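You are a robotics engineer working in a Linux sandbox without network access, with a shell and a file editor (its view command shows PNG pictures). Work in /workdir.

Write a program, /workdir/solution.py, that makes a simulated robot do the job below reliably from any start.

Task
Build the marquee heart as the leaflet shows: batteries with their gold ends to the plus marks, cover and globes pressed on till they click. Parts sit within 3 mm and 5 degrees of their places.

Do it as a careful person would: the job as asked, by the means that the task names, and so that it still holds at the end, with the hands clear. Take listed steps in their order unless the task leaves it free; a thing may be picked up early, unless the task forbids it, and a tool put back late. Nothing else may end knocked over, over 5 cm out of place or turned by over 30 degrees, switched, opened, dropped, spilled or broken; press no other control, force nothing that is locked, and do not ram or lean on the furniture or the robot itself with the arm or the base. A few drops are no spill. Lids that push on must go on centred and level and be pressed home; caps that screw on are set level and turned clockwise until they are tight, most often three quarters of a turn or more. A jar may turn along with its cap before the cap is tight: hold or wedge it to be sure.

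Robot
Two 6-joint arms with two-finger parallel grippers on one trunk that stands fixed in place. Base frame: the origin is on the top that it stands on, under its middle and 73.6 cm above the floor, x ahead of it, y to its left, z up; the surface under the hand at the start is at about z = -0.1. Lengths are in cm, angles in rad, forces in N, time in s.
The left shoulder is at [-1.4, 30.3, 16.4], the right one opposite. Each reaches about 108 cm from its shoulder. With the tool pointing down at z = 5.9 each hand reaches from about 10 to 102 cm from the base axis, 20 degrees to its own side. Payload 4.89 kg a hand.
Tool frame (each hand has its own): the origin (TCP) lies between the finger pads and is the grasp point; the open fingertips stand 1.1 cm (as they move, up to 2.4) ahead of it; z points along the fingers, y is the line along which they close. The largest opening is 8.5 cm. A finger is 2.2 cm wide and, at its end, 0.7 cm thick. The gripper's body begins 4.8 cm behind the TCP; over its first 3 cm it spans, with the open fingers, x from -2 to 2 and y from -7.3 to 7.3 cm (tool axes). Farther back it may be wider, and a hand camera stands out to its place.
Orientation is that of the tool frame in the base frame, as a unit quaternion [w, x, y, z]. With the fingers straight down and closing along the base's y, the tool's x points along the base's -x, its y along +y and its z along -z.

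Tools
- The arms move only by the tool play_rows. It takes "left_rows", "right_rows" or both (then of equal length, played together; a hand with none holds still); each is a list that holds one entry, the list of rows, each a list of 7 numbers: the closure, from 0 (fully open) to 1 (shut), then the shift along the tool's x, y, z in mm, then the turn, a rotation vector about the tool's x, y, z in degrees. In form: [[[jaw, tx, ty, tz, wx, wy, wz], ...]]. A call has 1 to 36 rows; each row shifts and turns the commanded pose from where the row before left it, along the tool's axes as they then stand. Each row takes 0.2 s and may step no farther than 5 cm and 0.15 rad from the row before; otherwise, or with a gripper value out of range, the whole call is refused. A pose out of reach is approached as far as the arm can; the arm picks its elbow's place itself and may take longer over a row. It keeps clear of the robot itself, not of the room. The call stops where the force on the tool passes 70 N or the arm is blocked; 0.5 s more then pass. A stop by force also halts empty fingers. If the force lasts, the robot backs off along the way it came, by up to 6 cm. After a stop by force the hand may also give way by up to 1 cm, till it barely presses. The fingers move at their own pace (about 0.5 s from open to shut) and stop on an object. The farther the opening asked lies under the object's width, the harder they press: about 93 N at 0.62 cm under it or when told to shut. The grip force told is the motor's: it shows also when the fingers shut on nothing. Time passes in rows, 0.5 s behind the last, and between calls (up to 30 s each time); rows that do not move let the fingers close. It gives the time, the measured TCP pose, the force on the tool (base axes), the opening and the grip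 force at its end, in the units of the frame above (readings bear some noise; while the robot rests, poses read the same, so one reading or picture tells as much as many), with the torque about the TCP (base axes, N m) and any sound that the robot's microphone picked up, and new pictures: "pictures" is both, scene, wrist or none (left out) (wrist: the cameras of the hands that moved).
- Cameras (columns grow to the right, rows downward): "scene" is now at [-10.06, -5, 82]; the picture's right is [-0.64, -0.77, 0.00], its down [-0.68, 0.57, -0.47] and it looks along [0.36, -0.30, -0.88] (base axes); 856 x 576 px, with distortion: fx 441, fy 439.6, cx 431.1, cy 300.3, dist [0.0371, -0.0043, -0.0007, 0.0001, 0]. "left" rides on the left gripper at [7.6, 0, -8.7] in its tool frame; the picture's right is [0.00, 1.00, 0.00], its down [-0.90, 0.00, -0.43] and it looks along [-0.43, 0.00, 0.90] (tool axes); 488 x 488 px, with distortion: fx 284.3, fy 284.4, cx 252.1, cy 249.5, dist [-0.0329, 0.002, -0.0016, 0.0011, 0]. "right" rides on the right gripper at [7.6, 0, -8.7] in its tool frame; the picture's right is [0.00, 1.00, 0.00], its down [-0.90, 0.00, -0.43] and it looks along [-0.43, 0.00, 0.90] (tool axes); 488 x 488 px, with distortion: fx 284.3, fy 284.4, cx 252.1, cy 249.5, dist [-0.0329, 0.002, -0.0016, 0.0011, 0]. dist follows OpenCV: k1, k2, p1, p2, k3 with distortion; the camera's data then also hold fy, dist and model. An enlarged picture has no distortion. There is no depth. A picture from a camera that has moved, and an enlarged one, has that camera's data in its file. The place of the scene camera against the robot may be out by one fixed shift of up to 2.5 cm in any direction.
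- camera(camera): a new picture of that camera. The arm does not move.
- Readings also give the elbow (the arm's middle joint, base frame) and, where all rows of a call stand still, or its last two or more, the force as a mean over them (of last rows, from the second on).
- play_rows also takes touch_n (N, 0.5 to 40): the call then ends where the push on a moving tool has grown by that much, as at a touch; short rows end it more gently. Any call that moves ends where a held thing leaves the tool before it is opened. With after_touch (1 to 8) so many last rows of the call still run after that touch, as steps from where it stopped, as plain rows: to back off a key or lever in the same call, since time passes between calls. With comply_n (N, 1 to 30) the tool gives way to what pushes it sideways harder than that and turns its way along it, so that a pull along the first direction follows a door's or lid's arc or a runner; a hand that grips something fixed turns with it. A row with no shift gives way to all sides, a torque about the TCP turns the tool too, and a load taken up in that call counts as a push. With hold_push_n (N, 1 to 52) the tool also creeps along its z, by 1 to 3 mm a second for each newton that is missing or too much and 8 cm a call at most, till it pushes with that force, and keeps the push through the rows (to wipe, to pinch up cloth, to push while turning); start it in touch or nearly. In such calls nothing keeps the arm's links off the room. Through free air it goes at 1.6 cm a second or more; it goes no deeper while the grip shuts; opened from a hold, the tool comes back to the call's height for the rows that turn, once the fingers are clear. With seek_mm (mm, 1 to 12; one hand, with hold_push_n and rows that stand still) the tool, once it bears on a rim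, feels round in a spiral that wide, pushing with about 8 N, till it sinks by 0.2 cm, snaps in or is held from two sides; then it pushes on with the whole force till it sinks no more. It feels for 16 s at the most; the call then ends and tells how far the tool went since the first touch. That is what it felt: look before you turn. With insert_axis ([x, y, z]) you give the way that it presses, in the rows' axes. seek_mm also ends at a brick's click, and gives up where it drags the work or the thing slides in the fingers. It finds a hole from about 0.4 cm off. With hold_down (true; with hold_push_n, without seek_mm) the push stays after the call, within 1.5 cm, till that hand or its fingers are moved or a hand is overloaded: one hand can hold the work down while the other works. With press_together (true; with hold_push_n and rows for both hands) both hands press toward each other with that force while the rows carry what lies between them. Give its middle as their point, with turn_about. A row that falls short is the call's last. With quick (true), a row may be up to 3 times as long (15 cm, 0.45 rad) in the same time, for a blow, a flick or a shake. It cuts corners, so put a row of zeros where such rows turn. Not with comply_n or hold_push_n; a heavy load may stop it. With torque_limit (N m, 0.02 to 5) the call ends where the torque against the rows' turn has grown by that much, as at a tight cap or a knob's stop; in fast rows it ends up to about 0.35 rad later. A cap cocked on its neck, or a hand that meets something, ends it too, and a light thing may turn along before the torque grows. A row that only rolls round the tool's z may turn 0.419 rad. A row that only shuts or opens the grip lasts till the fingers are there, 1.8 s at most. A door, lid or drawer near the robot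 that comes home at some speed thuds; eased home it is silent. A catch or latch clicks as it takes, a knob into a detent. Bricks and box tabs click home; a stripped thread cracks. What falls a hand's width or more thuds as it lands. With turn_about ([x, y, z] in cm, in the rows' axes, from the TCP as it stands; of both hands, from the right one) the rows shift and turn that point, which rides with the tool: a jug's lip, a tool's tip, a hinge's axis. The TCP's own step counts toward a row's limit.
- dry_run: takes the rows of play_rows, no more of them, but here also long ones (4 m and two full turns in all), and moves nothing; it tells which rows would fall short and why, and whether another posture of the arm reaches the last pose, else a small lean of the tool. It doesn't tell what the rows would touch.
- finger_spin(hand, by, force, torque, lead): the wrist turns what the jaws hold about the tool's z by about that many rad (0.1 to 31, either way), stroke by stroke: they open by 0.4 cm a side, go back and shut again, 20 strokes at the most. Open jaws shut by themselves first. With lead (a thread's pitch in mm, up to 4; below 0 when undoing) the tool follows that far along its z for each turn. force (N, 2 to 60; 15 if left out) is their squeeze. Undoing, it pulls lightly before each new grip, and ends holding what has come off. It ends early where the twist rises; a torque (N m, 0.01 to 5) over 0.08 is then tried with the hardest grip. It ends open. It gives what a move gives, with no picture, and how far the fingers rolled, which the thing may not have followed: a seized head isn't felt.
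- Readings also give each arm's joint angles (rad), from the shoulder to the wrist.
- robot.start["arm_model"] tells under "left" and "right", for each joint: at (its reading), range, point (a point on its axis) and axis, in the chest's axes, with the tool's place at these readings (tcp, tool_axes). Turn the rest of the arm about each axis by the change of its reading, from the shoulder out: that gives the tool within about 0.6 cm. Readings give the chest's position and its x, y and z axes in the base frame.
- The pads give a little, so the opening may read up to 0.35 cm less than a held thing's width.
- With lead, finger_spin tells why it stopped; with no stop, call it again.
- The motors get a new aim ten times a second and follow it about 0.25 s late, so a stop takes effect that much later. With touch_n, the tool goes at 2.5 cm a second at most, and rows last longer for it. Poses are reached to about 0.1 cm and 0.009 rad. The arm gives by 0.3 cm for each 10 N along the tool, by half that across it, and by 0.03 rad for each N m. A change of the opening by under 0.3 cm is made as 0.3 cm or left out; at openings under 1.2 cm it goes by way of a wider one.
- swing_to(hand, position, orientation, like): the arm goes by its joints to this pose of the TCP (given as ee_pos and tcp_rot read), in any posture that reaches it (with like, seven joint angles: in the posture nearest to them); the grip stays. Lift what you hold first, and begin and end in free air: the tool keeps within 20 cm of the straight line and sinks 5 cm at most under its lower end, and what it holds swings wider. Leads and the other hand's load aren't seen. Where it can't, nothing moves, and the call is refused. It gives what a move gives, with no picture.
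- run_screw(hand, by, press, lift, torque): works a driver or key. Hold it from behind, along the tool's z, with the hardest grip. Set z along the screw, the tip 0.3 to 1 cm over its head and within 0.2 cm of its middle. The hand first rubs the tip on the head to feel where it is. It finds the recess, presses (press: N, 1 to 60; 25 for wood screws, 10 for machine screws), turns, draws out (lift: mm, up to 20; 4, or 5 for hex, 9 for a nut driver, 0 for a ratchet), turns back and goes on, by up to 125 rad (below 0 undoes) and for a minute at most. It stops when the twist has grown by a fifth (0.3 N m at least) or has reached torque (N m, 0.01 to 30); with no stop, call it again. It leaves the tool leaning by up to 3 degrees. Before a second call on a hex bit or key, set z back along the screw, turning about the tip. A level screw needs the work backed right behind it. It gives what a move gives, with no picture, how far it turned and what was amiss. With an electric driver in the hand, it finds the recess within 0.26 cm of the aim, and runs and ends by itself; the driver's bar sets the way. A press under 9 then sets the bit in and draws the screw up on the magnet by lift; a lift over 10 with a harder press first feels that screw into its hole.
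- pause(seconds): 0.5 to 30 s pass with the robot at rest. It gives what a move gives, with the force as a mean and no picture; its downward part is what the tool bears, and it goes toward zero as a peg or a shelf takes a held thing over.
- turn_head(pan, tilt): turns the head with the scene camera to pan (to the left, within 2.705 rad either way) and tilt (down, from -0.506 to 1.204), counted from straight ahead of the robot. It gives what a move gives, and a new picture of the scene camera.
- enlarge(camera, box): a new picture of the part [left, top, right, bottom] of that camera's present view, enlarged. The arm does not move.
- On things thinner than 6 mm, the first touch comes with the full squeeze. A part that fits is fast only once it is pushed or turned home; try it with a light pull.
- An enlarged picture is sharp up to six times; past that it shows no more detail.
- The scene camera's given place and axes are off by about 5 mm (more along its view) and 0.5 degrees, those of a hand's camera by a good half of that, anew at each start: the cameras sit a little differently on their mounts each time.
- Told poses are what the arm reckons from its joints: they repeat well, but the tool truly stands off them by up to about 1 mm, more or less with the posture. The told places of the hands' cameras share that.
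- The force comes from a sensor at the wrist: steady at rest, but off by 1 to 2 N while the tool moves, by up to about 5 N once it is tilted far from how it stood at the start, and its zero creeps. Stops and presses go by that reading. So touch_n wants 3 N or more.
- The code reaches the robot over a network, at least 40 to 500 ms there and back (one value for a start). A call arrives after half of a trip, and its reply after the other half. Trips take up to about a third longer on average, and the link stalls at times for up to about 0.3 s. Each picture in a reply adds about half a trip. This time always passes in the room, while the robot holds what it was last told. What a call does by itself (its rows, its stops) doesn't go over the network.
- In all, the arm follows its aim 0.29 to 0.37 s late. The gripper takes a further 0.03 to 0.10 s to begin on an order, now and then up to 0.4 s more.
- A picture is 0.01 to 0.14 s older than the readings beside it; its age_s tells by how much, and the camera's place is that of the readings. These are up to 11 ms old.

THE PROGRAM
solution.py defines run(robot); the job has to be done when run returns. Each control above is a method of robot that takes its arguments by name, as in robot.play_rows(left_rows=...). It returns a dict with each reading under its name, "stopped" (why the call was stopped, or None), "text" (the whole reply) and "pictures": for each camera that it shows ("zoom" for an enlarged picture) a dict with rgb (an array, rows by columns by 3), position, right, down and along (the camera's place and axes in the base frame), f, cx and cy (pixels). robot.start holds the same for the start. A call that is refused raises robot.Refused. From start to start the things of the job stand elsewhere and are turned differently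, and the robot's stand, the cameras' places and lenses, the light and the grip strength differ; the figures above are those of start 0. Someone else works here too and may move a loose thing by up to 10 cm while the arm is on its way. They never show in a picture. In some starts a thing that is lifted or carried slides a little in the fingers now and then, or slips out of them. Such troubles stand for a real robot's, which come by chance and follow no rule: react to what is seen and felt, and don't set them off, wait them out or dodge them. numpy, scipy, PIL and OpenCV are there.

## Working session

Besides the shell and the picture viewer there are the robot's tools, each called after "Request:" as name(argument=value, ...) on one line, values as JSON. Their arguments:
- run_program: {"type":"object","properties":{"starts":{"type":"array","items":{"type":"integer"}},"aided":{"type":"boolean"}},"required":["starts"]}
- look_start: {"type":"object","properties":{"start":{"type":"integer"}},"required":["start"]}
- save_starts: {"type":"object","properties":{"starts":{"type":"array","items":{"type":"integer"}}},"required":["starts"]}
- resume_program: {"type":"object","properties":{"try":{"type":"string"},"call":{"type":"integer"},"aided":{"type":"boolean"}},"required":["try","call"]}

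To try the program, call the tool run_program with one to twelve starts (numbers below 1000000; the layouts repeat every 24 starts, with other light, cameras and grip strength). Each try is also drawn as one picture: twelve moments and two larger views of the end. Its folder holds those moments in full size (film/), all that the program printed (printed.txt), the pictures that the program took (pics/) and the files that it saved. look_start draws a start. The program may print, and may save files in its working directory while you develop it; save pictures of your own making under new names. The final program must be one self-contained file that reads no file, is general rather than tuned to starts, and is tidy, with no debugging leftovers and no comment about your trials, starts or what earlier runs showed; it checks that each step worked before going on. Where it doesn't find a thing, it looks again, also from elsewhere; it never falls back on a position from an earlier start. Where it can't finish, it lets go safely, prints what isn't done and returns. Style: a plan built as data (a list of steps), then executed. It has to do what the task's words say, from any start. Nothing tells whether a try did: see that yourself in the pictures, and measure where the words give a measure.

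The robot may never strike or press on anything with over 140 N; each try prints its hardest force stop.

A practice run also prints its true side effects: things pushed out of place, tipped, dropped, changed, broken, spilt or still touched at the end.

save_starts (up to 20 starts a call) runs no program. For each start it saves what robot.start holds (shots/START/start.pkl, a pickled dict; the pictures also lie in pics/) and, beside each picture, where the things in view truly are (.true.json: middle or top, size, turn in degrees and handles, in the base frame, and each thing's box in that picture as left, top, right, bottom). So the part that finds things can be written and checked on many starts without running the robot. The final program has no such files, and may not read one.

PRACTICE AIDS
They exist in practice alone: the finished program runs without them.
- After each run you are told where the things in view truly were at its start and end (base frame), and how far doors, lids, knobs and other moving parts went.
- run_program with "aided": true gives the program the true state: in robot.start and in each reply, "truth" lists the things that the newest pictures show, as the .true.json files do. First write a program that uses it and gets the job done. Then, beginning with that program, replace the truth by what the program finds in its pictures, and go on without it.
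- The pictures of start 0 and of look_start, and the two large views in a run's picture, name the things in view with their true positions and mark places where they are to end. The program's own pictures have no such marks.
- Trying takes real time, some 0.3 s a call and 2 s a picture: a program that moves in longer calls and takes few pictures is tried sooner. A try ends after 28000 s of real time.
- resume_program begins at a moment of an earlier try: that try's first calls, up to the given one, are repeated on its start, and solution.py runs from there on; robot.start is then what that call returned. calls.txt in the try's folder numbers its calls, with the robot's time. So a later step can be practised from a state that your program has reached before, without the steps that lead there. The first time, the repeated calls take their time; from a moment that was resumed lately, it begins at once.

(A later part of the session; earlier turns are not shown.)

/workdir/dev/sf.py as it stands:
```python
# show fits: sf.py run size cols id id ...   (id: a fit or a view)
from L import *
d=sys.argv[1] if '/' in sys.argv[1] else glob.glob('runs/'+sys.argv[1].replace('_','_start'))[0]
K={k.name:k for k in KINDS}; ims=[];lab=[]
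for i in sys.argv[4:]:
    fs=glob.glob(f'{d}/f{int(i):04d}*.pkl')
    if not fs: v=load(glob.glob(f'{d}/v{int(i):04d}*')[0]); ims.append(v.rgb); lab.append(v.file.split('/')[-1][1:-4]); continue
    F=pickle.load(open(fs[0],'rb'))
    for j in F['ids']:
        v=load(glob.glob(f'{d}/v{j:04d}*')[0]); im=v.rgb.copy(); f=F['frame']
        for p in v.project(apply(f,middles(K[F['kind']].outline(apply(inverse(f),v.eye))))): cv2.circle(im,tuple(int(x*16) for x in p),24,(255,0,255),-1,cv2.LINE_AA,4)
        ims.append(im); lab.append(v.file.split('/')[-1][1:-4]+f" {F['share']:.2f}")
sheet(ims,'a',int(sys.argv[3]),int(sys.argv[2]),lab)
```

View /workdir/runs/034_start147/film.png

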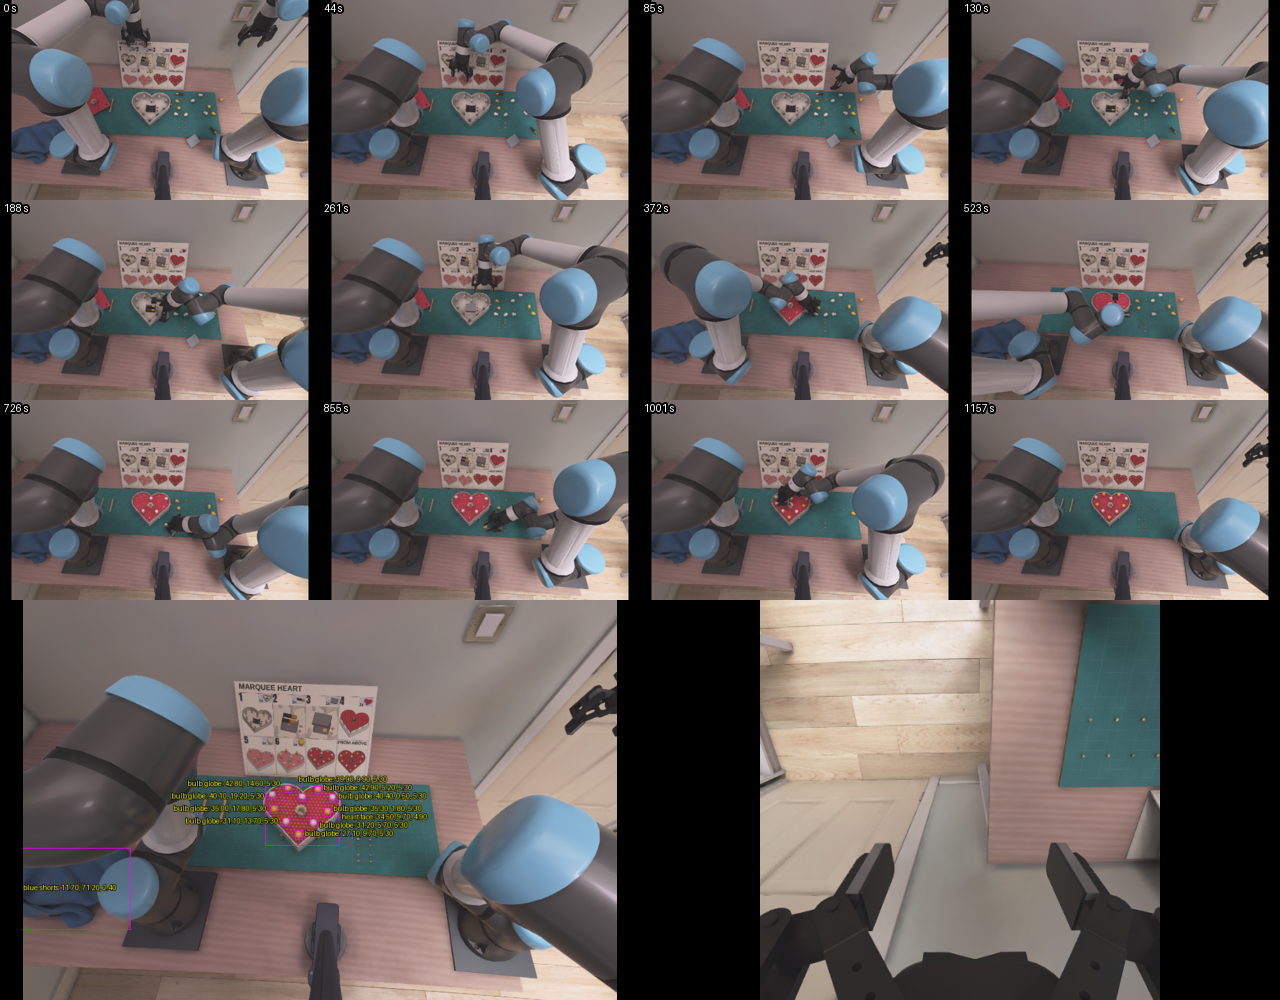

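```bash
cd /workdir && grep -v dry_run runs/034_start144/log.txt | awk '/== white globe 3/,/== white globe 4/' | cut -c1-260; echo; grep -v dry_run runs/034_start147/log.txt | awk '/== battery 1/,/== face/' | cut -c1-220; grep -n "clicks" src/20_arm.py
```

```text
== white globe 3 call 321 t 484 cpu 30
  325 study white globe 0.98 at [ 11.28 -24.14   1.1 ] moved [-0.    0.    0.03] 11.0deg tilt 90
  330 grip right yaw -99 lean 50 roll 0 w 2.10 open 3.30 cost 0.71
  331 pick white globe 1.00 at [ 11.32 -24.11   1.11] moved [0.04 0.03 0.01] 0.6deg tilt 90
  337 check_grip white globe 1.00 at [-0.58  0.06  1.79] moved [-0.12  0.06 -0.03] 1.2deg tilt 90
  339 check_grip white globe 0.90 at [-0.59  0.06  1.79] moved [-0.01 -0.01 -0.  ] 0.3deg tilt 0
  340 insert yaw 82 lean -40 roll 1 gap 2.0
   [call 342 play_rows] ['heard: snap']
    touch True [0.   0.   0.08]
    press 0.08 0.08/4N(0,1) 0.07/10N(1,2) 0.07/1N(1,1)
   [call 346 play_rows] ['heard: pop']
   [call 347 play_rows] ['heard: snap']
  351 follow_shell shell 0.99 [ 32.3  -46.75   0.78] moved [ 0.05 -0.02  0.  ] [0.   0.   0.09]
  350 inspect white globe 0.93 at [4.8  0.02 5.41] moved [-0.05  0.02 -0.02] 0.3deg tilt 0
== white globe 4 call 354 t 538 cpu 32

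== battery 1 call 35 t 74 cpu 13
  38 study battery 0.90 at [ 12.16 -18.23   0.7 ] moved [ 0.06 -0.07 -0.03] 1.3deg tilt 90
  42 grip right yaw 91 lean -0 roll 0 w 1.43 open 2.63 cost 0.00
  43 pick battery 0.89 at [ 12.1  -18.23   0.7 ] moved [-0.06  0.    0.  ] 0.0deg tilt 90
  49 check_grip battery 0.89 at [0.03 0.02 1.96] moved [0.03 0.02 0.02] 0.2deg tilt 90
  51 check_grip battery 0.89 at [0.04 0.03 1.97] moved [0.01 0.01 0.01] 0.1deg tilt 90
  52 insert yaw -89 lean 0 roll 0 gap 1.44
    touch True [0.  0.  0.5]
   [call 57 play_rows] ['heard: snap']
    press 0.50 0.50/2N(1,1) 0.49/8N(0,2) 0.14/5N(2,0) 0.08/10N(3,2) 0.08/1N(2,0)
  64 inspect battery 0.73 at [-1.12  0.03  1.46] moved [ 0.03 -0.02  0.  ] 0.2deg tilt 90
== battery 2 call 68 t 133 cpu 14
  71 study battery 0.87 at [-12.36 -37.71   0.72] moved [ 0.22  0.13 -0.07] 0.7deg tilt 90
  75 grip right yaw -142 lean -18 roll 0 w 1.43 open 2.63 cost 0.31
  76 pick battery 0.85 at [-12.38 -37.77   0.76] moved [-0.02 -0.05  0.03] 0.2deg tilt 90
  82 check_grip battery 0.83 at [0.29 0.02 2.05] moved [0.03 0.02 0.01] 0.2deg tilt 90
  84 check_grip battery 0.75 at [0.3  0.04 2.06] moved [0.01 0.02 0.  ] 0.1deg tilt 90
  85 insert yaw -89 lean -18 roll 0 gap 1.44
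    touch True [0.   0.   0.47]
    press 0.47 0.46/3N(1,4) 0.46/7N(0,2) 0.45/13N(1,4) 0.45/17N(1,2) 0.43/24N(2,1) 0.44/-2N(2,1)
  98 inspect battery 0.80 at [1.19 0.03 1.83] moved [ 0.04 -0.02  0.37] 0.8deg tilt 91
  102 PRESS HOME
   [call 109 play_rows] ['heard: snap']
    press 0.35 0.32/4N(3,1) 0.15/4N(5,1) 0.05/7N(1,2) -0.04/10N(4,1) -0.02/1N(3,1)
  115 inspect battery 0.69 at [1.18 0.03 1.42] moved [ 0.03 -0.02 -0.04] 0.4deg tilt 90
== the cover call 119 t 213 cpu 17
  122 study cover 0.99 at [-18.95 -25.62   0.55] moved [ 0.02 -0.02  0.44] 9.1deg tilt 9
  126 grip right yaw 36 lean 10 roll -5 w 6.50 open 7.70 cost 0.49
  127 pick cover 0.68 at [-18.96 -25.61   0.56] moved [-0.01  0.01  0.01] 0.1deg tilt 9
  133 check_grip cover 0.94 at [-0.21  0.02  1.26] moved [0.02 0.02 0.01] 0.2deg tilt 9
  135 check_grip cover 0.94 at [-0.2   0.03  1.26] moved [0.01 0.01 0.  ] 0.1deg tilt 0
  136 insert yaw 0 lean 18 roll 0 gap 6.52
    touch True [0.   0.   0.08]
   [call 141 play_rows] ['heard: snap']
    press 0.08 0.07/6N(1,2) 0.05/10N(3,1) -0.03/13N(3,1) -0.03/1N(3,0)
  147 inspect cover 0.92 at [0.01 0.01 2.66] moved [0.01 0.01 0.01] 0.2deg tilt 0
== the face call 151 t 260 cpu 19
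  154 calibrate shell 1.00 [35.09  9.77  0.1 ] moved [-0.01 -0.03  0.  ] [-0.05  0.01  0.06]
  169 study face 0.92 at [ 2.41 36.07  0.69] moved [-0.11  0.16 -0.28] 5.0deg tilt 5
  174 grip left yaw 112 lean 4 roll 2 w 3.00 open 4.20 cost 0.08
  175 pick face 0.94 at [ 2.38 36.05  0.69] moved [-0.03 -0.02 -0.  ] 0.2deg tilt 5
  181 check_grip face 0.87 at [-0.05 -0.01  2.66] moved [-0.05 -0.01  0.03] 0.3deg tilt 5
  183 check_grip face 0.87 at [-0.04 -0.02  2.65] moved [ 0.   -0.   -0.01] 0.1deg tilt 0
  184 insert yaw 31 lean -0 roll 0 gap 3.0
    touch True [ 0.    0.   -0.04]
    press -0.04 -0.03/8N(2,0) -0.03/4N(2,1)
  193 inspect face 0.69 at [ 0.03 -0.03  3.81] moved [ 0.03 -0.03 -0.05] 0.1deg tilt 0
== white globe 1 call 198 t 352 cpu 22
  201 study white globe 1.00 at [ -2.89 -15.54   1.01] moved [-0.    0.    0.01] 7.8deg tilt 90
  205 grip left yaw 65 lean 35 roll 0 w 2.15 open 3.35 cost 2.05
  206 pick white globe 1.00 at [ -2.93 -15.57   1.01] moved [-0.05 -0.03 -0.  ] 1.0deg tilt 89
  212 check_grip white globe 0.97 at [-0.39  0.01  1.85] moved [0.01 0.01 0.01] 0.6deg tilt 88
  212 SET DOWN
  222 study white globe 1.00 at [ 7.98 16.85  0.93] moved [-0.   -0.01  0.02] 2.7deg tilt 90
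  227 grip left yaw 53 lean 50 roll 0 w 2.10 open 3.30 cost 0.70
  228 pick white globe 1.00 at [ 7.96 16.86  0.94] moved [-0.02  0.01  0.01] 0.8deg tilt 89
  234 check_grip white globe 1.00 at [-0.49  0.01  1.8 ] moved [-0.03  0.01 -0.02] 0.7deg tilt 90
  237 check_grip white globe 1.00 at [-0.5   0.01  1.79] moved [-0.01  0.   -0.01] 0.7deg tilt 1
  238 insert yaw -136 lean -39 roll -1 gap 2.03
    touch True [0.   0.   0.55]
    touch True [-0.06  0.1   0.49]
   [call 249 play_rows] ['heard: snap']
    press 0.49 0.41/1N(4,1) 0.20/2N(6,2) 0.13/8N(5,2) 0.11/14N(4,4) 0.10/20N(5,0) -0.01/23N(4,2) 0.02/1N(4,5)
  256 follow_shell shell 0.85 [35.09  9.77  0.1 ] moved [-0.02 -0.04  0.  ] [-0.   -0.   -0.09]
  255 inspect white globe 0.96 at [-3.94 -4.    5.46] moved [0.03 0.01 0.03] 0.2deg tilt 0
== white globe 2 call 259 t 454 cpu 28
  262 study white globe 1.00 at [ -2.82 -22.09   1.05] moved [-0.   -0.    0.02] 7.5deg tilt 90
  266 grip left yaw -50 lean 45 roll 0 w 2.10 open 3.30 cost 0.98
  267 pick white globe 1.00 at [ -2.83 -22.07   1.06] moved [-0.    0.03  0.01] 1.1deg tilt 89
  273 check_grip white globe 1.00 at [-0.48  0.02  1.82] moved [-0.01  0.02 -0.  ] 0.3deg tilt 89
  275 check_grip white globe 0.94 at [-0.5   0.02  1.82] moved [-0.02  0.01  0.01] 0.3deg tilt 1
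  276 insert yaw 138 lean -45 roll 0 gap 2.03
    touch True [0.   0.   0.12]
   [call 281 play_rows] ['heard: snap']
    press 0.12 0.10/7N(1,1) 0.07/14N(5,0) -0.02/18N(1,3) 0.00/4N(0,1)
  288 inspect white globe 0.91 at [-3.99  3.99  5.41] moved [-0.02 -0.02 -0.02] 0.1deg tilt 0
== white globe 3 call 294 t 523 cpu 31
  297 study white globe 0.99 at [ -2.35 -26.47   1.07] moved [-0.  0.  0.] 3.5deg tilt 74
  304 grip left yaw 102 lean 35 roll 0 w 2.10 open 3.30 cost 0.68
  305 pick white globe 1.00 at [ -2.37 -26.45   1.07] moved [-0.02  0.01  0.01] 0.2deg tilt 74
  311 check_grip white globe 1.00 at [-0.36  0.02  1.87] moved [0.05 0.02 0.03] 1.6deg tilt 75
  313 check_grip white globe 0.95 at [-0.35  0.02  1.87] moved [0.   0.01 0.  ] 1.4deg tilt 1
  314 insert yaw 5 lean -39 roll -1 gap 2.07
    touch True [0.   0.   0.13]
   [call 320 play_rows] ['heard: snap']
    press 0.13 0.11/6N(0,1) 0.09/11N(1,2) 0.06/16N(4,0) -0.02/18N(3,4) 0.00/3N(4,2)
  326 inspect white globe 0.96 at [4.85 0.02 5.4 ] moved [-0.    0.02 -0.03] 0.4deg tilt 0
== white globe 4 call 330 t 582 cpu 34
  334 study white globe 0.94 at [  7.43 -26.79   1.02] moved [-0.    0.01  0.02] 15.2deg tilt 90
  339 grip left yaw -81 lean 45 roll 0 w 2.15 open 3.35 cost 1.88
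  340 pick white globe 1.00 at [  7.46 -26.85   1.02] moved [ 0.03 -0.07 -0.  ] 0.1deg tilt 90
  346 check_grip white globe 1.00 at [-0.51  0.02  1.8 ] moved [-0.04  0.02 -0.02] 0.2deg tilt 90
  346 SET DOWN
  356 study white globe 1.00 at [ 7.88 16.92  0.97] moved [-0.    0.    0.02] 8.4deg tilt 90
  360 grip left yaw 83 lean 50 roll 0 w 2.10 open 3.30 cost 0.70
  361 pick white globe 1.00 at [ 7.85 16.94  0.98] moved [-0.03  0.01  0.  ] 0.6deg tilt 90
  367 check_grip white globe 1.00 at [-0.45  0.02  1.85] moved [0.02 0.02 0.02] 0.3deg tilt 90
  369 check_grip white globe 1.00 at [-0.46  0.02  1.85] moved [-0.01  0.01  0.  ] 1.5deg tilt 2
  370 insert yaw -59 lean -39 roll 0 gap 2.03
    touch True [0.   0.   0.12]
   [call 376 play_rows] ['heard: snap']
    press 0.12 0.13/5N(3,1) 0.11/9N(2,0) 0.09/14N(1,1) -0.01/17N(1,3) 0.01/1N(4,2)
  383 follow_shell shell 0.97 [35.15  9.75  0.1 ] moved [ 0.02 -0.04 -0.  ] [-0.   -0.    0.21]
  382 inspect white globe 0.97 at [ 5.2  -9.35  5.44] moved [0.01 0.   0.01] 0.1deg tilt 0
== white globe 5 call 386 t 677 cpu 39
  391 follow_shell shell 1.00 [35.17  9.79  0.1 ] moved [0.02 0.04 0.  ] [-0.   -0.   -0.06]
  397 study white globe 0.98 at [ 11.68 -31.55   1.01] moved [ 0.   -0.    0.01] 8.8deg tilt 90
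  403 grip right yaw 94 lean 50 roll 0 w 2.10 open 3.30 cost 0.70
  404 pick white globe 1.00 at [ 11.66 -31.56   1.01] moved [-0.02 -0.01  0.  ] 0.4deg tilt 90
  410 check_grip white globe 0.97 at [-0.49  0.02  1.81] moved [-0.02  0.02 -0.02] 0.8deg tilt 90
  410 SET DOWN
  420 study white globe 1.00 at [-12.08 -10.05   1.55] moved [ 0. -0.  0.] 19.9deg tilt 0
  424 grip right yaw -143 lean 0 roll 0 w 2.10 open 3.30 cost 0.00
  425 pick white globe 1.00 at [-12.07 -10.07   1.55] moved [ 0.01 -0.02  0.  ] 0.1deg tilt 0
  431 check_grip white globe 0.92 at [0.01 0.02 1.56] moved [0.01 0.02 0.01] 0.5deg tilt 1
  433 check_grip white globe 0.96 at [0.01 0.03 1.57] moved [0.   0.01 0.01] 0.5deg tilt 0
  434 insert yaw 68 lean -0 roll -0 gap 1.99
    touch True [0.   0.   0.16]
   [call 440 play_rows] ['heard: snap']
    press 0.16 0.16/5N(0,2) 0.15/9N(1,3) 0.14/12N(1,0) 0.03/17N(1,3) 0.03/3N(1,3)
  447 inspect white globe 0.94 at [5.16 9.36 5.39] moved [-0.03  0.01 -0.04] 0.4deg tilt 0
== yellow globe 1 call 452 t 794 cpu 49
  456 study yellow globe 0.98 at [  6.39 -16.26   1.01] moved [-0. -0.  0.] 8.2deg tilt 90
  462 grip right yaw 94 lean 35 roll 0 w 2.76 open 3.96 cost 3.00
  463 pick yellow globe 1.00 at [  6.39 -16.25   1.01] moved [-0.    0.01  0.  ] 0.7deg tilt 89
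  469 check_grip yellow globe 0.94 at [-0.34  0.02  1.84] moved [0.06 0.02 0.05] 9.1deg tilt 85
  469 SET DOWN
  480 study yellow globe 1.00 at [-11.83 -10.18   1.04] moved [-0.    0.    0.02] 15.0deg tilt 90
  485 grip right yaw -73 lean 50 roll 0 w 2.10 open 3.30 cost 0.69
  486 pick yellow globe 1.00 at [-11.83 -10.2    1.04] moved [ 0.   -0.02 -0.  ] 0.2deg tilt 89
  492 check_grip yellow globe 0.97 at [-0.44  0.03  1.84] moved [0.02 0.03 0.01] 1.1deg tilt 90
  496 check_grip yellow globe 0.94 at [-0.45  0.05  1.84] moved [-0.    0.02 -0.  ] 1.6deg tilt 2
  497 insert yaw -167 lean -39 roll -0 gap 2.07
    touch True [0.   0.   0.14]
   [call 503 play_rows] ['heard: snap']
    press 0.14 0.12/7N(1,0) 0.10/12N(5,1) 0.09/18N(4,1) 0.00/21N(1,1) 0.01/4N(1,0)
  509 inspect yellow globe 1.00 at [-8.03 -0.02  5.42] moved [-0.03 -0.02 -0.01] 0.3deg tilt 0
== yellow globe 2 call 513 t 896 cpu 57
  516 study yellow globe 1.00 at [  1.06 -17.61   1.46] moved [-0.    0.    0.01] 7.4deg tilt 0
  522 grip right yaw -129 lean 0 roll 0 w 2.10 open 3.30 cost 0.00
  523 pick yellow globe 1.00 at [  1.05 -17.63   1.47] moved [-0.02 -0.01  0.01] 0.6deg tilt 1
  529 check_grip yellow globe 1.00 at [-0.03  0.03  1.51] moved [-0.03  0.03 -0.02] 0.6deg tilt 1
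  531 check_grip yellow globe 0.92 at [-0.03  0.04  1.51] moved [-0.    0.01 -0.  ] 0.4deg tilt 0
  532 insert yaw -128 lean -1 roll -0 gap 2.03
    touch True [0.   0.   0.09]
   [call 539 play_rows] ['heard: snap']
    press 0.09 0.08/5N(0,1) 0.07/10N(3,2) 0.06/15N(1,3) 0.05/20N(1,2) -0.05/22N(3,3) -0.05/3N(4,3)
  545 inspect yellow globe 0.99 at [ 0.06 -8.04  5.44] moved [ 0.01 -0.    0.01] 0.2deg tilt 0
== yellow globe 3 call 549 t 959 cpu 59
  552 study yellow globe 1.00 at [  3.6  -36.78   1.03] moved [-0.   -0.    0.01] 52.2deg tilt 91
  557 grip right yaw -4 lean 50 roll 0 w 2.10 open 3.30 cost 0.71
  558 pick yellow globe 1.00 at [  3.56 -36.72   1.04] moved [-0.04  0.06  0.01] 1.4deg tilt 90
  564 check_grip yellow globe 0.94 at [-0.44  0.02  1.84] moved [0.02 0.02 0.02] 0.4deg tilt 89
  566 check_grip yellow globe 0.94 at [-0.45  0.03  1.84] moved [-0.    0.01 -0.  ] 0.7deg tilt 1
  567 insert yaw 111 lean -40 roll -0 gap 2.03
    touch True [0.   0.   0.64]
    touch True [-0.06  0.1   0.69]
    touch True [ 0.06 -0.1   0.53]
    touch True [ 0.12 -0.2   0.71]
    touch True [0.12 0.   0.81]
    touch True [-0.06 -0.1   0.13]
   [call 587 play_rows] ['heard: snap']
    press 0.13 0.11/5N(1,1) 0.10/10N(1,1) 0.01/12N(2,2) 0.02/4N(1,0)
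  593 inspect yellow globe 0.97 at [0.03 8.03 5.35] moved [-0.02 -0.01 -0.08] 0.5deg tilt 1
== yellow globe 4 call 597 t 1036 cpu 62
  600 study yellow globe 0.99 at [ -1.11 -38.59   1.02] moved [-0.    0.    0.01] 6.6deg tilt 90
  605 grip right yaw 62 lean 50 roll 0 w 2.10 open 3.30 cost 0.70
  606 pick yellow globe 1.00 at [ -1.13 -38.6    1.03] moved [-0.03 -0.01  0.01] 1.0deg tilt 89
  612 check_grip yellow globe 0.97 at [-0.46  0.02  1.83] moved [0.   0.02 0.  ] 0.4deg tilt 89
  615 check_grip yellow globe 0.84 at [-0.47  0.03  1.83] moved [-0.01  0.01  0.  ] 0.7deg tilt 1
  616 insert yaw -8 lean -38 roll -0 gap 2.03
    touch True [0.   0.   0.16]
   [call 621 play_rows] ['heard: snap']
    press 0.16 0.14/4N(1,0) 0.12/9N(2,2) 0.02/12N(5,2) 0.03/3N(4,0)
  629 follow_shell shell 0.98 [35.17  9.81  0.1 ] moved [ 0.04 -0.02 -0.  ] [-0.   -0.    0.14]
  628 inspect yellow globe 0.94 at [ 7.75 -4.71  5.4 ] moved [-0.    0.03 -0.03] 0.0deg tilt 0
== yellow globe 5 call 632 t 1089 cpu 65
  635 study yellow globe 1.00 at [  9.53 -45.29   0.08] moved [0.   0.   0.01] 6.0deg tilt 76
  640 grip right yaw 126 lean 50 roll 0 w 2.10 open 3.30 cost 0.46
  641 pick yellow globe 1.00 at [  9.52 -45.33   0.08] moved [-0.01 -0.04  0.01] 0.6deg tilt 77
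  647 check_grip yellow globe 0.97 at [-0.45  0.03  1.84] moved [0.02 0.03 0.02] 0.6deg tilt 76
  650 check_grip yellow globe 0.93 at [-0.45  0.04  1.84] moved [-0.    0.01 -0.  ] 0.5deg tilt 0
  651 insert yaw -1 lean -26 roll 0 gap 2.03
    touch True [0.  0.  0.1]
   [call 657 play_rows] ['heard: snap']
    press 0.10 0.08/4N(1,1) 0.07/8N(1,2) 0.06/12N(1,3) -0.04/15N(4,3) -0.03/3N(2,1)
  664 inspect yellow globe 0.97 at [7.75 4.74 5.39] moved [-0.    0.   -0.04] 0.4deg tilt 0
  671 review white globe 0.88 at [-3.99 -4.02  5.46] moved [-0.02 -0.01  0.03] 0.4deg tilt 0
  671 review white globe 0.95 at [-3.99  4.02  5.47] moved [-0.02  0.01  0.04] 1.7deg tilt 2
  671 review white globe 0.93 at [4.84 0.   5.47] moved [-0.01  0.    0.04] 1.7deg tilt 2
  671 review white globe 0.94 at [ 5.17 -9.35  5.49] moved [-0.02 -0.    0.06] 1.0deg tilt 1
  671 review white globe 0.91 at [5.17 9.36 5.47] moved [-0.02  0.01  0.04] 2.6deg tilt 3
  671 review yellow globe 0.95 at [-8.04  0.01  5.42] moved [-0.04  0.01 -0.01] 0.4deg tilt 0
  671 review yellow globe 0.91 at [ 0.02 -8.04  5.38] moved [-0.03  0.   -0.05] 1.2deg tilt 1
  671 review yellow globe 0.95 at [0.02 8.06 5.41] moved [-0.03  0.02 -0.02] 2.0deg tilt 2
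  671 review yellow globe 1.00 at [ 7.74 -4.73  5.46] moved [-0.01  0.01  0.03] 1.2deg tilt 1
  671 review yellow globe 0.97 at [7.74 4.74 5.45] moved [-0.01  0.    0.02] 1.4deg tilt 1
The marquee heart is built.
END calls 674 t 1157 cpu 68
137:        self.clicks = 0
300:        self.clicks += sum(line.startswith('heard') and ('snap' in line or 'click' in line)
```

```bash
cd /workdir && python3 dev/sf.py 034_147 400 3 64 115 147 2>&1 | tail -3
```

```text
(no output)
```

View /workdir/pics/a.png

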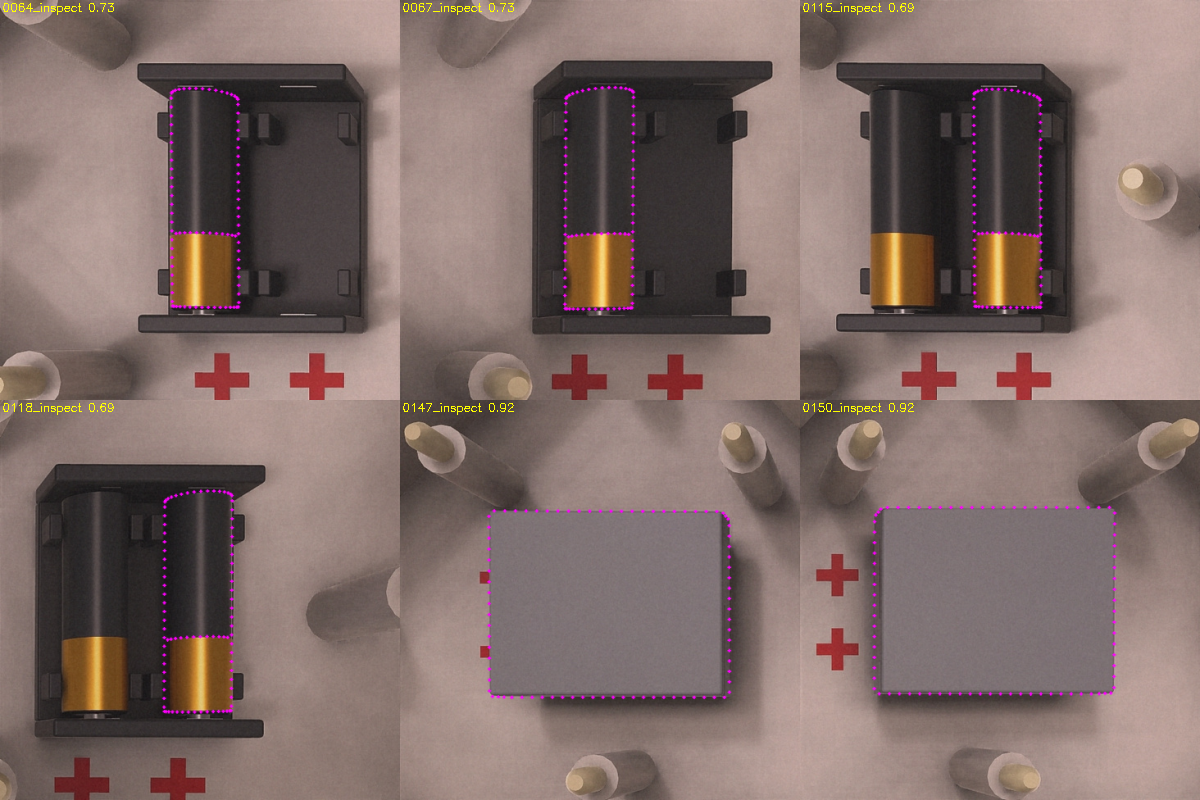

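```bash
cd /workdir && sed -n 120,374p src/20_arm.py; cat src/60_plan.py; sed -n 338,350p runs/034_start144/calls.txt | cut -c1-250; grep -l "pop" runs/0[23]*/log.txt; grep -h "heard" runs/0[23]*/log.txt | sed 's/.*\] //' | sort | uniq -c | sort -rn | cut -c1-160 | head -30
```

```text
def gripper_corners(tool, gap):
    boxes = gripper_boxes(gap)
    corners = np.where(grid(*[(0, 1)] * 3) > 0, boxes[:, 1:], boxes[:, :1]).reshape(-1, 3)
    return apply(tool, np.vstack([corners, corners * (1, -1, 1)]))


class Hand:
    """One arm with its gripper and camera."""

    def __init__(self, robot, name, bench):
        self.robot, self.name, self.bench = robot, name, bench
        self.linkage = Linkage(robot.start['arm_model'][name], robot.start['chest position'])
        self.reply = robot.start
        self.aim = self.measured()
        self.opening = FULL_GAP
        self.load = NO_BALLS
        self.clicks = 0
        self.white = None
        self.correction = np.eye(4)
        self.lens = robot.start['pictures'][name]
        self.mount, self.mount_count = inverse(self.aim) @ camera_pose(self.lens), 1

    def ask(self, control, **arguments):
        try:
            return getattr(self.robot, control)(**arguments)
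        except self.robot.Refused as refusal:
            raise Setback(f'{control} was refused: {refusal}') from refusal

    # ---- readings

    def read(self, what):
        return np.array(self.reply[f'{self.name}_{what}'], float)

    def measured(self):
        return pose(self.read('ee_pos'), Rotation.from_quat(np.roll(self.read('tcp_rot'), -1)).as_matrix())

    @property
    def gap(self):
        return float(self.read('finger_gap'))

    @property
    def q(self):
        return np.delete(self.read('joint angles'), 2)

    def outline(self):
        """Balls that cover this whole arm, for the other arm to keep clear of."""
        gripper = balls(apply(self.aim, [(0, 0, -2), (0, 0, -8), (5, 0, -10)]), 7.5)
        return np.vstack([*self.linkage.shape(self.q), gripper])

    # ---- pictures

    def picture(self, target, span=np.inf):
        """A picture from the hand camera, enlarged to span cm around the target."""
        wide = self.view_from(self.aim)
        rows, columns = wide.rgb.shape[:2]
        size = int(np.clip(span * wide.scale(target), columns / 6, min(rows, columns)))
        corner = np.clip(np.round(wide.project(target) - size / 2), 0, (columns - size, rows - size))
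        box = [int(v) for v in (*corner, *(corner + size))]
        data = self.ask('enlarge', camera=self.name, box=box)['pictures']['zoom']
        told = camera_pose(data)
        self.mount_count += 1
        self.mount = blend(self.mount, inverse(self.measured()) @ told, 1 / self.mount_count)
        view = View(data, told @ self.correction)
        view.tool, view.gap, view.white = told @ inverse(self.mount), self.gap, self.white
        if length(view.tool[:3, 3] - self.aim[:3, 3]) < 0.25 and length(self.read('force')) < 6:
            self.aim = view.tool
        return view

    def view_from(self, tool):
        """The hand camera as it would stand at a tool pose."""
        view = View(self.lens, tool @ self.mount @ self.correction)
        view.tool, view.gap = tool, self.gap
        return view

    def viewpoint(self, target, distance, yaw, lean=PLUMB_LEAN, aside=0.0, raised=10 * DEG):
        """The tool pose that shows the target by these angles aside from and above the picture's middle."""
        sight = distance * unit([np.tan(aside), -np.tan(raised), 1])
        return pinned(attitude(yaw, lean), apply(self.mount, sight), target)

    # ---- planning

    def clearance(self, tool, obstacles, gap=None, slack=0.08):
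        """Room left at a pose: round the gripper, under it, and round the arm.

        The gripper counts as it is now, with its load, or else empty at the given gap.
        """
        q = self.linkage.joints(tool, slack)
        if q is None:
            return -np.inf, -np.inf, -np.inf
        load = carried(tool, self.load if gap is None else NO_BALLS)
        gap = max(self.gap, self.opening) if gap is None else gap
        root, forearm, wrist = self.linkage.shape(q)
        near = obstacles[length(obstacles[:, :3] - apply(tool, (0, 0, -5))) - obstacles[:, 3] < 22]
        around = min(gripper_gap(tool, gap, near), ball_gap(load, near))
        lowest = np.vstack([gripper_corners(tool, gap), load[:, :3] - load[:, 3:] * EZ])
        under = (lowest[:, 2] - self.bench.floor(lowest)).min()
        links = np.vstack([root[root[:, 2] > 22], forearm, wrist])
        tall = obstacles[obstacles[:, 2] + obstacles[:, 3] > links[:, 2].min() - 10]
        arm = min(ball_gap(links, tall) - 3.3, wrist[:, 2].min() - 10.5, ball_gap(wrist, root) - 2.5,
                  gripper_gap(tool, gap, root) - 1.8, gripper_gap(tool, gap, forearm),
                  gripper_gap(tool, gap, HEAD_STAND) - 1.0, ball_gap(load, root), 35 * (ELBOW_FOLDED - q[2]))
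        return around, under, arm

    def elbowroom(self, tool):
        """Room left between the arm and the robot's own parts."""
        return self.clearance(tool, HEAD_STAND, 2.0)[2]

    def _crossing(self, start, end, style, roll):
        """Poses from start to end, or None. The joints turn evenly, the last one within this part of the way."""
        q0, q1 = self.linkage.joints(start, -0.02), self.linkage.joints(end, 0.0)
        if q0 is None or q1 is None:
            return None
        a, b = start[:3, 3] - self.linkage.shoulder, end[:3, 3] - self.linkage.shoulder

        def at(share):
            tool = self.linkage.tool(q0 + np.append([share] * 5, np.interp(share, roll, (0, 1))) * (q1 - q0))
            line = a + share * (b - a)
            if style == 'arc':
                radius = (1 - share) * np.hypot(*a[:2]) + share * np.hypot(*b[:2])
                line[:2] = radius * level(heading(a) + share * (heading(b) - heading(a)))[:2]
            return tool if style == 'joints' else pose(self.linkage.shoulder + line, tool[:3, :3])

        count = int(max(length(b - a) / 3.8, np.abs(q1 - q0).max() / 0.13)) + 1
        return [at(k / count) for k in range(1, count)] + [end]

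    def allowed(self, path):
        """Asks the robot whether it would follow the path to its end."""
        path = spaced(self.aim, path, 50.0, 1.0)
        path = path[::-(len(path) // 36 + 1)][::-1]
        return not path or 'in reach' in self.ask('dry_run', **self._rows([self.aim, *path]))['text']

    def route(self, end):
        """A clear way from here to the pose, as a list of poses, or None."""
        obstacles = self.bench.obstacles(self)
        ends = [(tool[:3, 3], np.array(self.clearance(tool, obstacles, slack=-0.02))) for tool in (self.aim, end)]
        if any(room.min() == -np.inf for _, room in ends):
            return None
        wanted = np.array([1.8, 2.0, 0.5])

        def clear(path):
            before, tight = self.linkage.joints(self.aim, -0.02), False
            for tool in spaced(self.aim, path, 2.0, 0.12):
                need = np.min([wanted] + [room - 0.25 + 0.15 * length(tool[:3, 3] - at) for at, room in ends], 0)
                q = self.linkage.joints(tool, 0.0)
                if q is None or np.abs(q - before).max() > 0.6:
                    return False
                room = np.array(self.clearance(tool, obstacles, slack=0.0))
                if (room < need).any():
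                    return False
                before, tight = q, tight or room[2] < 4.5
            return not tight or self.allowed(path)

        def lifted(tool, height, away):
            """The pose, raised to this height and drawn away from the arm's own base."""
            out = self.linkage.mirror @ level(self.linkage.joints(tool, -0.02)[0])
            radius = length((tool[:3, 3] - self.linkage.shoulder)[:2])
            return shifted(tool, (height - tool[2, 3]) * EZ + 1.5 * max(away - radius, 0) * out)

        top = max(self.aim[2, 3], end[2, 3])
        for roll, away, rise in (*product([(0, 1)], [22], (None, 0, 4, 9, 16, 26)),
                                 *product([(0.6, 1), (0, 0.4), (0.35, 0.65)], [22], (None, 9)),
                                 *product([(0, 1)], (27, 32), (2, 5, 11))):
            start, stop = (tool if rise is None else lifted(tool, top + rise, away) for tool in (self.aim, end))
            for style in ('line', 'arc', 'joints'):
                crossing = self._crossing(start, stop, style, roll)
                if crossing is not None and clear([start, *crossing, end]):
                    return [start, *crossing, end]
        return None

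    # ---- moving

    def _rows(self, poses):
        closure = 1 - self.opening / FULL_GAP
        steps = [inverse(a) @ b for a, b in zip(poses, poses[1:])]
        rows = [[closure, *(10 * s[:3, 3]).tolist(), *(turn_vector(s[:3, :3]) / DEG).tolist()] for s in steps]
        return {f'{self.name}_rows': [rows]}

    def _send(self, poses, **options):
        self.reply = self.ask('play_rows', **self._rows(poses), **options)
        self.clicks += sum(line.startswith('heard') and ('snap' in line or 'click' in line)
                           for line in self.reply['text'].splitlines())

    def _is_at(self, tool, within):
        lag = inverse(self.measured()) @ tool
        give = 1.5 * length(self.read('force')) / STIFFNESS
        return length(lag[:3, 3]) < within + give and length(turn_vector(lag[:3, :3])) < 0.1

    def _play(self, poses, **options):
        """Plays one row per pose. Returns whether an asked-for touch ended it."""
        for first in range(0, len(poses), 36):
            part = [self.aim, *poses[first:first + 36]]
            self._send(part, **options)
            if not self.reply['stopped'] and not self._is_at(part[-1], 0.25):
                self._send(part[-1:] * 4)
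            now, stopped = self.measured(), self.reply['stopped']
            if stopped and 'as much as was asked' in stopped:
                line = spaced(part[0], part[1:], 0.02, 0.01)
                self.aim = min([part[0], *line], key=lambda tool: length(tool[:3, 3] - now[:3, 3]))
                return True
            if stopped or not self._is_at(part[-1], 0.5):
                self.aim = now
                raise Setback(f'the {self.name} arm stopped short: {stopped or "out of reach"}')
            self.aim = part[-1]
        return False

    def slide(self, *poses, step=ROW_SHIFT, **options):
        """Moves straight through the poses, by at most step cm a row."""
        return self._play(spaced(self.aim, poses, step, ROW_TURN) or [self.aim], **options)

    def travel(self, path):
        self.slide(*path)
        self.aim = blend(self.aim, self.measured(), 0.5)

    def travel_to_any(self, poses, margin=1.5, elbowroom=0.5):
        """Goes to the first of the poses that is clear and has a clear way to it."""
        obstacles = self.bench.obstacles(self)

        def is_clear(tool):
            around, under, arm = self.clearance(tool, obstacles)
            return min(around, under) > margin and arm > elbowroom

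        for tool in islice(filter(is_clear, poses), 8):
            path = self.route(tool)
            if path is not None:
                self.travel(path)
                return True
        return False

    def rise(self, height):
        """Goes up to this height, and as far away from the arm's base as the elbow needs."""
        climb, out = height - self.aim[2, 3], self.linkage.mirror @ level(self.q[0])
        if climb > 0.5:
            ends = [shifted(self.aim, climb * EZ + away * out) for away in (0, 2, 4, 7)]
            end = next((tool for tool in ends if self.elbowroom(tool) > 0), ends[0])
            self.slide(shifted(self.aim, min(climb, 3) * EZ), end, step=2.5)

    def jaws(self, opening):
        self.opening = float(np.clip(opening, 0, FULL_GAP))
        self._play([self.aim])


def spaced(start, poses, shift, angle):
    """The path through the poses, cut into steps no longer than shift and angle."""
    result = []
    for end in poses:
        step = inverse(start) @ end
        size = max(length(step[:3, 3]) / shift, length(turn_vector(step[:3, :3])) / angle)
        if size > 1e-4:
            count = int(np.ceil(size))
            result += [blend(start, end, k / count) for k in range(1, count + 1)]
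            start = end
    return result


# ---------------------------------------------------------------- the plan

@dataclass(eq=False)
class Step:
    """One part to fit, and its seat in the kit's frame."""
    name: str
    kind: Kind
    seat: np.ndarray


def make_plan(plus_marks):
    """The leaflet's steps, in its order."""
    plan = []
    for n, (x, y, _) in enumerate(plus_marks, 1):
        to_plus = np.sign(y) * EY
        plan.append(Step(f'battery {n}', BATTERY, pose((x, 0, BATTERY_AXIS) - 0.05 * to_plus, swing(EX, to_plus))))
    plan += [Step('the cover', COVER, pose(COVER_TOP * EZ)), Step('the face', FACE, pose(FACE_TOP * EZ))]
    for kind, posts in ((WHITE_GLOBE, WHITE_POSTS), (YELLOW_GLOBE, YELLOW_POSTS)):
        plan += [Step(f'{kind.name} {n}', kind, pose((x, y, GLOBE_MIDDLE))) for n, (x, y) in enumerate(posts, 1)]
    return plan


def execute(builder, plan):
    """Takes the steps in their order, and again those that a last look finds undone. Returns what is left."""
    for _ in range(3):
        if all(step in builder.bench.done for step in plan) or not all(builder.do(step) for step in plan):
            break
        builder.persist('the last look', builder.review)
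    return [step.name for step in plan if step not in builder.bench.done]


def run(robot):
    builder = Builder(robot)
    left = ['batteries', 'cover', 'face', 'globes']
    if builder.persist('looking round', builder.prepare):
        left = execute(builder, make_plan(builder.bench.plus_marks))
    builder.persist('withdrawing', builder.withdraw)
    print('Not done: ' + ', '.join(left) if left else 'The marquee heart is built.')
338 516.9 s play_rows
339 517.1 s enlarge
340 518.4 s play_rows
341 519.5 s play_rows
342 522.7 s play_rows
343 523.8 s play_rows
344 524.9 s play_rows
345 526.0 s play_rows
346 527.7 s play_rows
347 529.4 s play_rows
348 530.9 s play_rows
349 535.4 s play_rows
350 535.7 s enlarge
runs/026_start49/log.txt
runs/026_start71/log.txt
runs/033_start122/log.txt
runs/033_start134/log.txt
runs/034_start144/log.txt
   1002 ['heard: snap']
      5 ['heard: pop']
      1 gap 6.53 ["right joints allow a turn about the tool's z of: [3.665, -2.269]", 'heard: snap', 'stops so far: 1, the hardest at 70 N', 'stopped in row 1 (
      1 gap 0.0 ["right joints allow a turn about the tool's z of: [4.712, -1.396]", 'heard: thud', 'stopped in row 14 (right hand): the held thing left the too
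      1 ['heard: thud', 'stopped in row 14 (right hand): the held thing left the tool; the commanded pose is now the measured one']
      1 ['heard: snap', 'stopped in row 1 (right hand): the force on the tool passed its limit at 70 N (the readings are from after the stop); the commanded pos
```

```bash
cd /workdir && for r in 026_start49 026_start71 033_start122 033_start134; do echo "#### $r"; grep -v dry_run runs/$r/log.txt | grep -B7 -A8 "heard: pop" | cut -c1-230; done; sed -n '/def inspect/,$p' src/40_looking.py; grep -n "clicks" src/*.py | grep -v 50_building
```

```text
#### 026_start49
  682 check_grip yellow globe 0.97 at [-0.5   0.02  1.81] moved [-0.03  0.02 -0.02] 0.4deg tilt 89
  685 check_grip yellow globe 0.97 at [-0.54  0.03  1.66] moved [-0.05  0.01 -0.14] 0.6deg tilt 1
  686 insert yaw 111 lean -39 roll 0 gap 1.98
    touch True [0.   0.   0.55]
   [call 691 play_rows] ['heard: snap']
    touch True [-0.04  0.11  0.08]
    press 0.08 0.05/7N(1,1) 0.03/15N(2,2) 0.04/0N(1,1)
   [call 695 play_rows] ['heard: pop']
  700 inspect yellow globe 0.97 at [0.02 8.04 5.55] moved [-0.03 -0.    0.12] 0.3deg tilt 0
== yellow globe 4 call 705 t 1124 cpu 95
  708 study yellow globe 0.98 at [  9.1  -41.24   1.08] moved [-0.    0.    0.01] 12.4deg tilt 90
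  716 grip right yaw -34 lean 50 roll 0 w 2.15 open 3.35 cost 1.82
  717 pick yellow globe 1.00 at [  9.11 -41.26   1.08] moved [ 0.02 -0.01 -0.  ] 1.1deg tilt 89
  723 check_grip yellow globe 0.97 at [-0.43  0.01  1.85] moved [0.04 0.01 0.03] 1.4deg tilt 89
  723 SET DOWN
  733 study yellow globe 1.00 at [ -3.83 -30.99   1.07] moved [-0.    0.    0.01] 13.2deg tilt 90
#### 026_start71
  436 study battery 0.42 at [-2.73 -1.54  1.86] moved [-0.07  0.03  0.72] 4.9deg tilt 94
  436 study battery 0.72 at [-1.94 -1.56  1.57] moved [ 0.79 -0.02 -0.29] 3.3deg tilt 91
  441 grip right yaw -92 lean 19 roll 0 w 1.43 open 2.63 cost 1.69
  442 pick battery 0.78 at [-1.96 -1.58  1.58] moved [-0.02 -0.01  0.01] 0.2deg tilt 91
  448 check_grip battery 0.55 at [-1.38 -0.05  1.89] moved [ 0.09 -0.05  0.06] 0.4deg tilt 91
  451 check_grip battery 0.75 at [-1.42 -0.01  1.87] moved [-0.04  0.04 -0.02] 0.2deg tilt 89
  452 insert yaw -93 lean 18 roll -4 gap 1.45
   [call 454 play_rows] ['heard: pop']
    touch True [0.   0.   1.65]
    touch True [-0.01 -0.12  1.62]
    touch True [0.01 0.12 1.66]
    touch True [ 0.12 -0.01  1.67]
    touch True [-0.12  0.01  1.6 ]
    touch True [-0.01 -0.25  1.64]
    touch True [0.01 0.25 1.67]
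    touch True [ 0.14 -0.16  1.66]
#### 033_start122
  328 pick white globe 1.00 at [ -1.14 -37.15   0.99] moved [ 0.05 -0.01 -0.  ] 0.5deg tilt 90
  334 check_grip white globe 1.00 at [-0.52  0.02  1.8 ] moved [-0.05  0.02 -0.03] 0.6deg tilt 89
  337 check_grip white globe 1.00 at [-0.53  0.02  1.67] moved [-0.    0.   -0.12] 2.0deg tilt 2
  338 insert yaw 86 lean -41 roll -0 gap 2.0
   [call 340 play_rows] ['heard: snap']
    touch True [0.   0.   0.09]
    press 0.09 0.08/7N(1,2) 0.07/14N(1,4) 0.08/1N(1,1)
   [call 344 play_rows] ['heard: pop']
   [call 345 play_rows] ['heard: snap']
  348 inspect white globe 0.94 at [4.84 0.01 5.38] moved [-0.01  0.01 -0.05] 0.5deg tilt 0
== white globe 4 call 352 t 482 cpu 31
  355 study white globe 0.95 at [  6.08 -43.05   0.12] moved [-0.    0.    0.02] 22.0deg tilt 100
  360 grip right yaw -80 lean 50 roll 0 w 3.38 open 4.58 cost 3.61
  361 pick white globe 1.00 at [  6.13 -43.06   0.12] moved [ 0.05 -0.01  0.  ] 0.3deg tilt 99
  367 check_grip white globe 0.93 at [-0.42  0.34  1.78] moved [0.04 0.34 0.04] 4.2deg tilt 103
  367 SET DOWN
#### 033_start134
  605 check_grip yellow globe 0.96 at [-0.48  0.01  1.82] moved [-0.02  0.01 -0.01] 1.2deg tilt 89
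  609 check_grip yellow globe 0.79 at [-0.53  0.02  1.78] moved [-0.05  0.   -0.04] 1.9deg tilt 2
  610 insert yaw -179 lean -40 roll -1 gap 2.0
    touch True [0.   0.   0.76]
   [call 615 play_rows] ['heard: snap']
    touch True [-0.12 -0.    0.05]
    press 0.05 0.03/6N(0,2) 0.02/11N(0,3) 0.03/1N(1,4)
   [call 619 play_rows] ['heard: pop']
   [call 620 play_rows] ['heard: snap']
  625 inspect yellow globe 0.94 at [-8.02 -0.    5.46] moved [-0.02 -0.    0.03] 0.2deg tilt 0
== yellow globe 2 call 630 t 918 cpu 67
  634 study yellow globe 1.00 at [  8.06 -17.42   1.52] moved [-0.    0.    0.01] 7.3deg tilt 0
  639 grip right yaw 66 lean 0 roll 0 w 2.10 open 3.30 cost 0.00
  640 pick yellow globe 1.00 at [  8.03 -17.41   1.52] moved [-0.03  0.   -0.01] 0.3deg tilt 0
  646 check_grip yellow globe 0.91 at [-0.02  0.02  1.54] moved [-0.02  0.02 -0.01] 1.3deg tilt 1
  648 check_grip yellow globe 0.96 at [-0.03  0.02  1.54] moved [-0.01  0.01 -0.  ] 0.4deg tilt 0
    def inspect(self, step):
        """Measures a part in its seat. Returns its pose, or None if it is not there."""
        bench, hand, views, wide = self.bench, self.hand, [], []
        seat = bench.kit @ step.seat
        for _ in range(2):
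            if not self.turn_to(seat[:3, 3], max(22, step.kind.span + 2), step.kind.span, views):
                raise Setback(f'the {hand.name} hand cannot look at {step.name}')
            views.append(hand.picture(seat[:3, 3], step.kind.span))
            wide.append(hand.picture(bench.kit[:3, 3], 32))
        if not self.follow_shell(wide):
            self.check_shell()
        frame, share = refit_part(step.kind, views, bench.kit @ step.seat, step.kind.seated_outline)
        there = share > 0.3 and any(has_its_colours(step.kind, view, frame) for view in views)
        return frame if there else None

    def sits(self, step, frame):
        seat = self.bench.kit @ step.seat
        return (frame is not None and length(frame[:3, 3] - seat[:3, 3]) < 0.24
                and step.kind.skew(frame, seat) < 4 * DEG)

    def review(self):
        """Looks over the finished heart, and strikes off each globe that has left its seat."""
        bench, views = self.bench, self.check_shell()
        for step in [step for step in bench.done if isinstance(step.kind, Globe)]:
            frame, share = refit_part(step.kind, views, bench.kit @ step.seat, step.kind.seated_outline)
            if not (share > 0.4 and self.sits(step, frame)) and self.inspect(step) is None:
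                bench.done.remove(step)
        return True

src/20_arm.py:137:        self.clicks = 0
src/20_arm.py:300:        self.clicks += sum(line.startswith('heard') and ('snap' in line or 'click' in line)
src/25_kit.py:85:    cell, least_share, clicks, rolls, symmetry, skews = 0.15, 0.4, True, False, 1, (0,)
src/25_kit.py:234:    cell, clicks = 0.45, False
```

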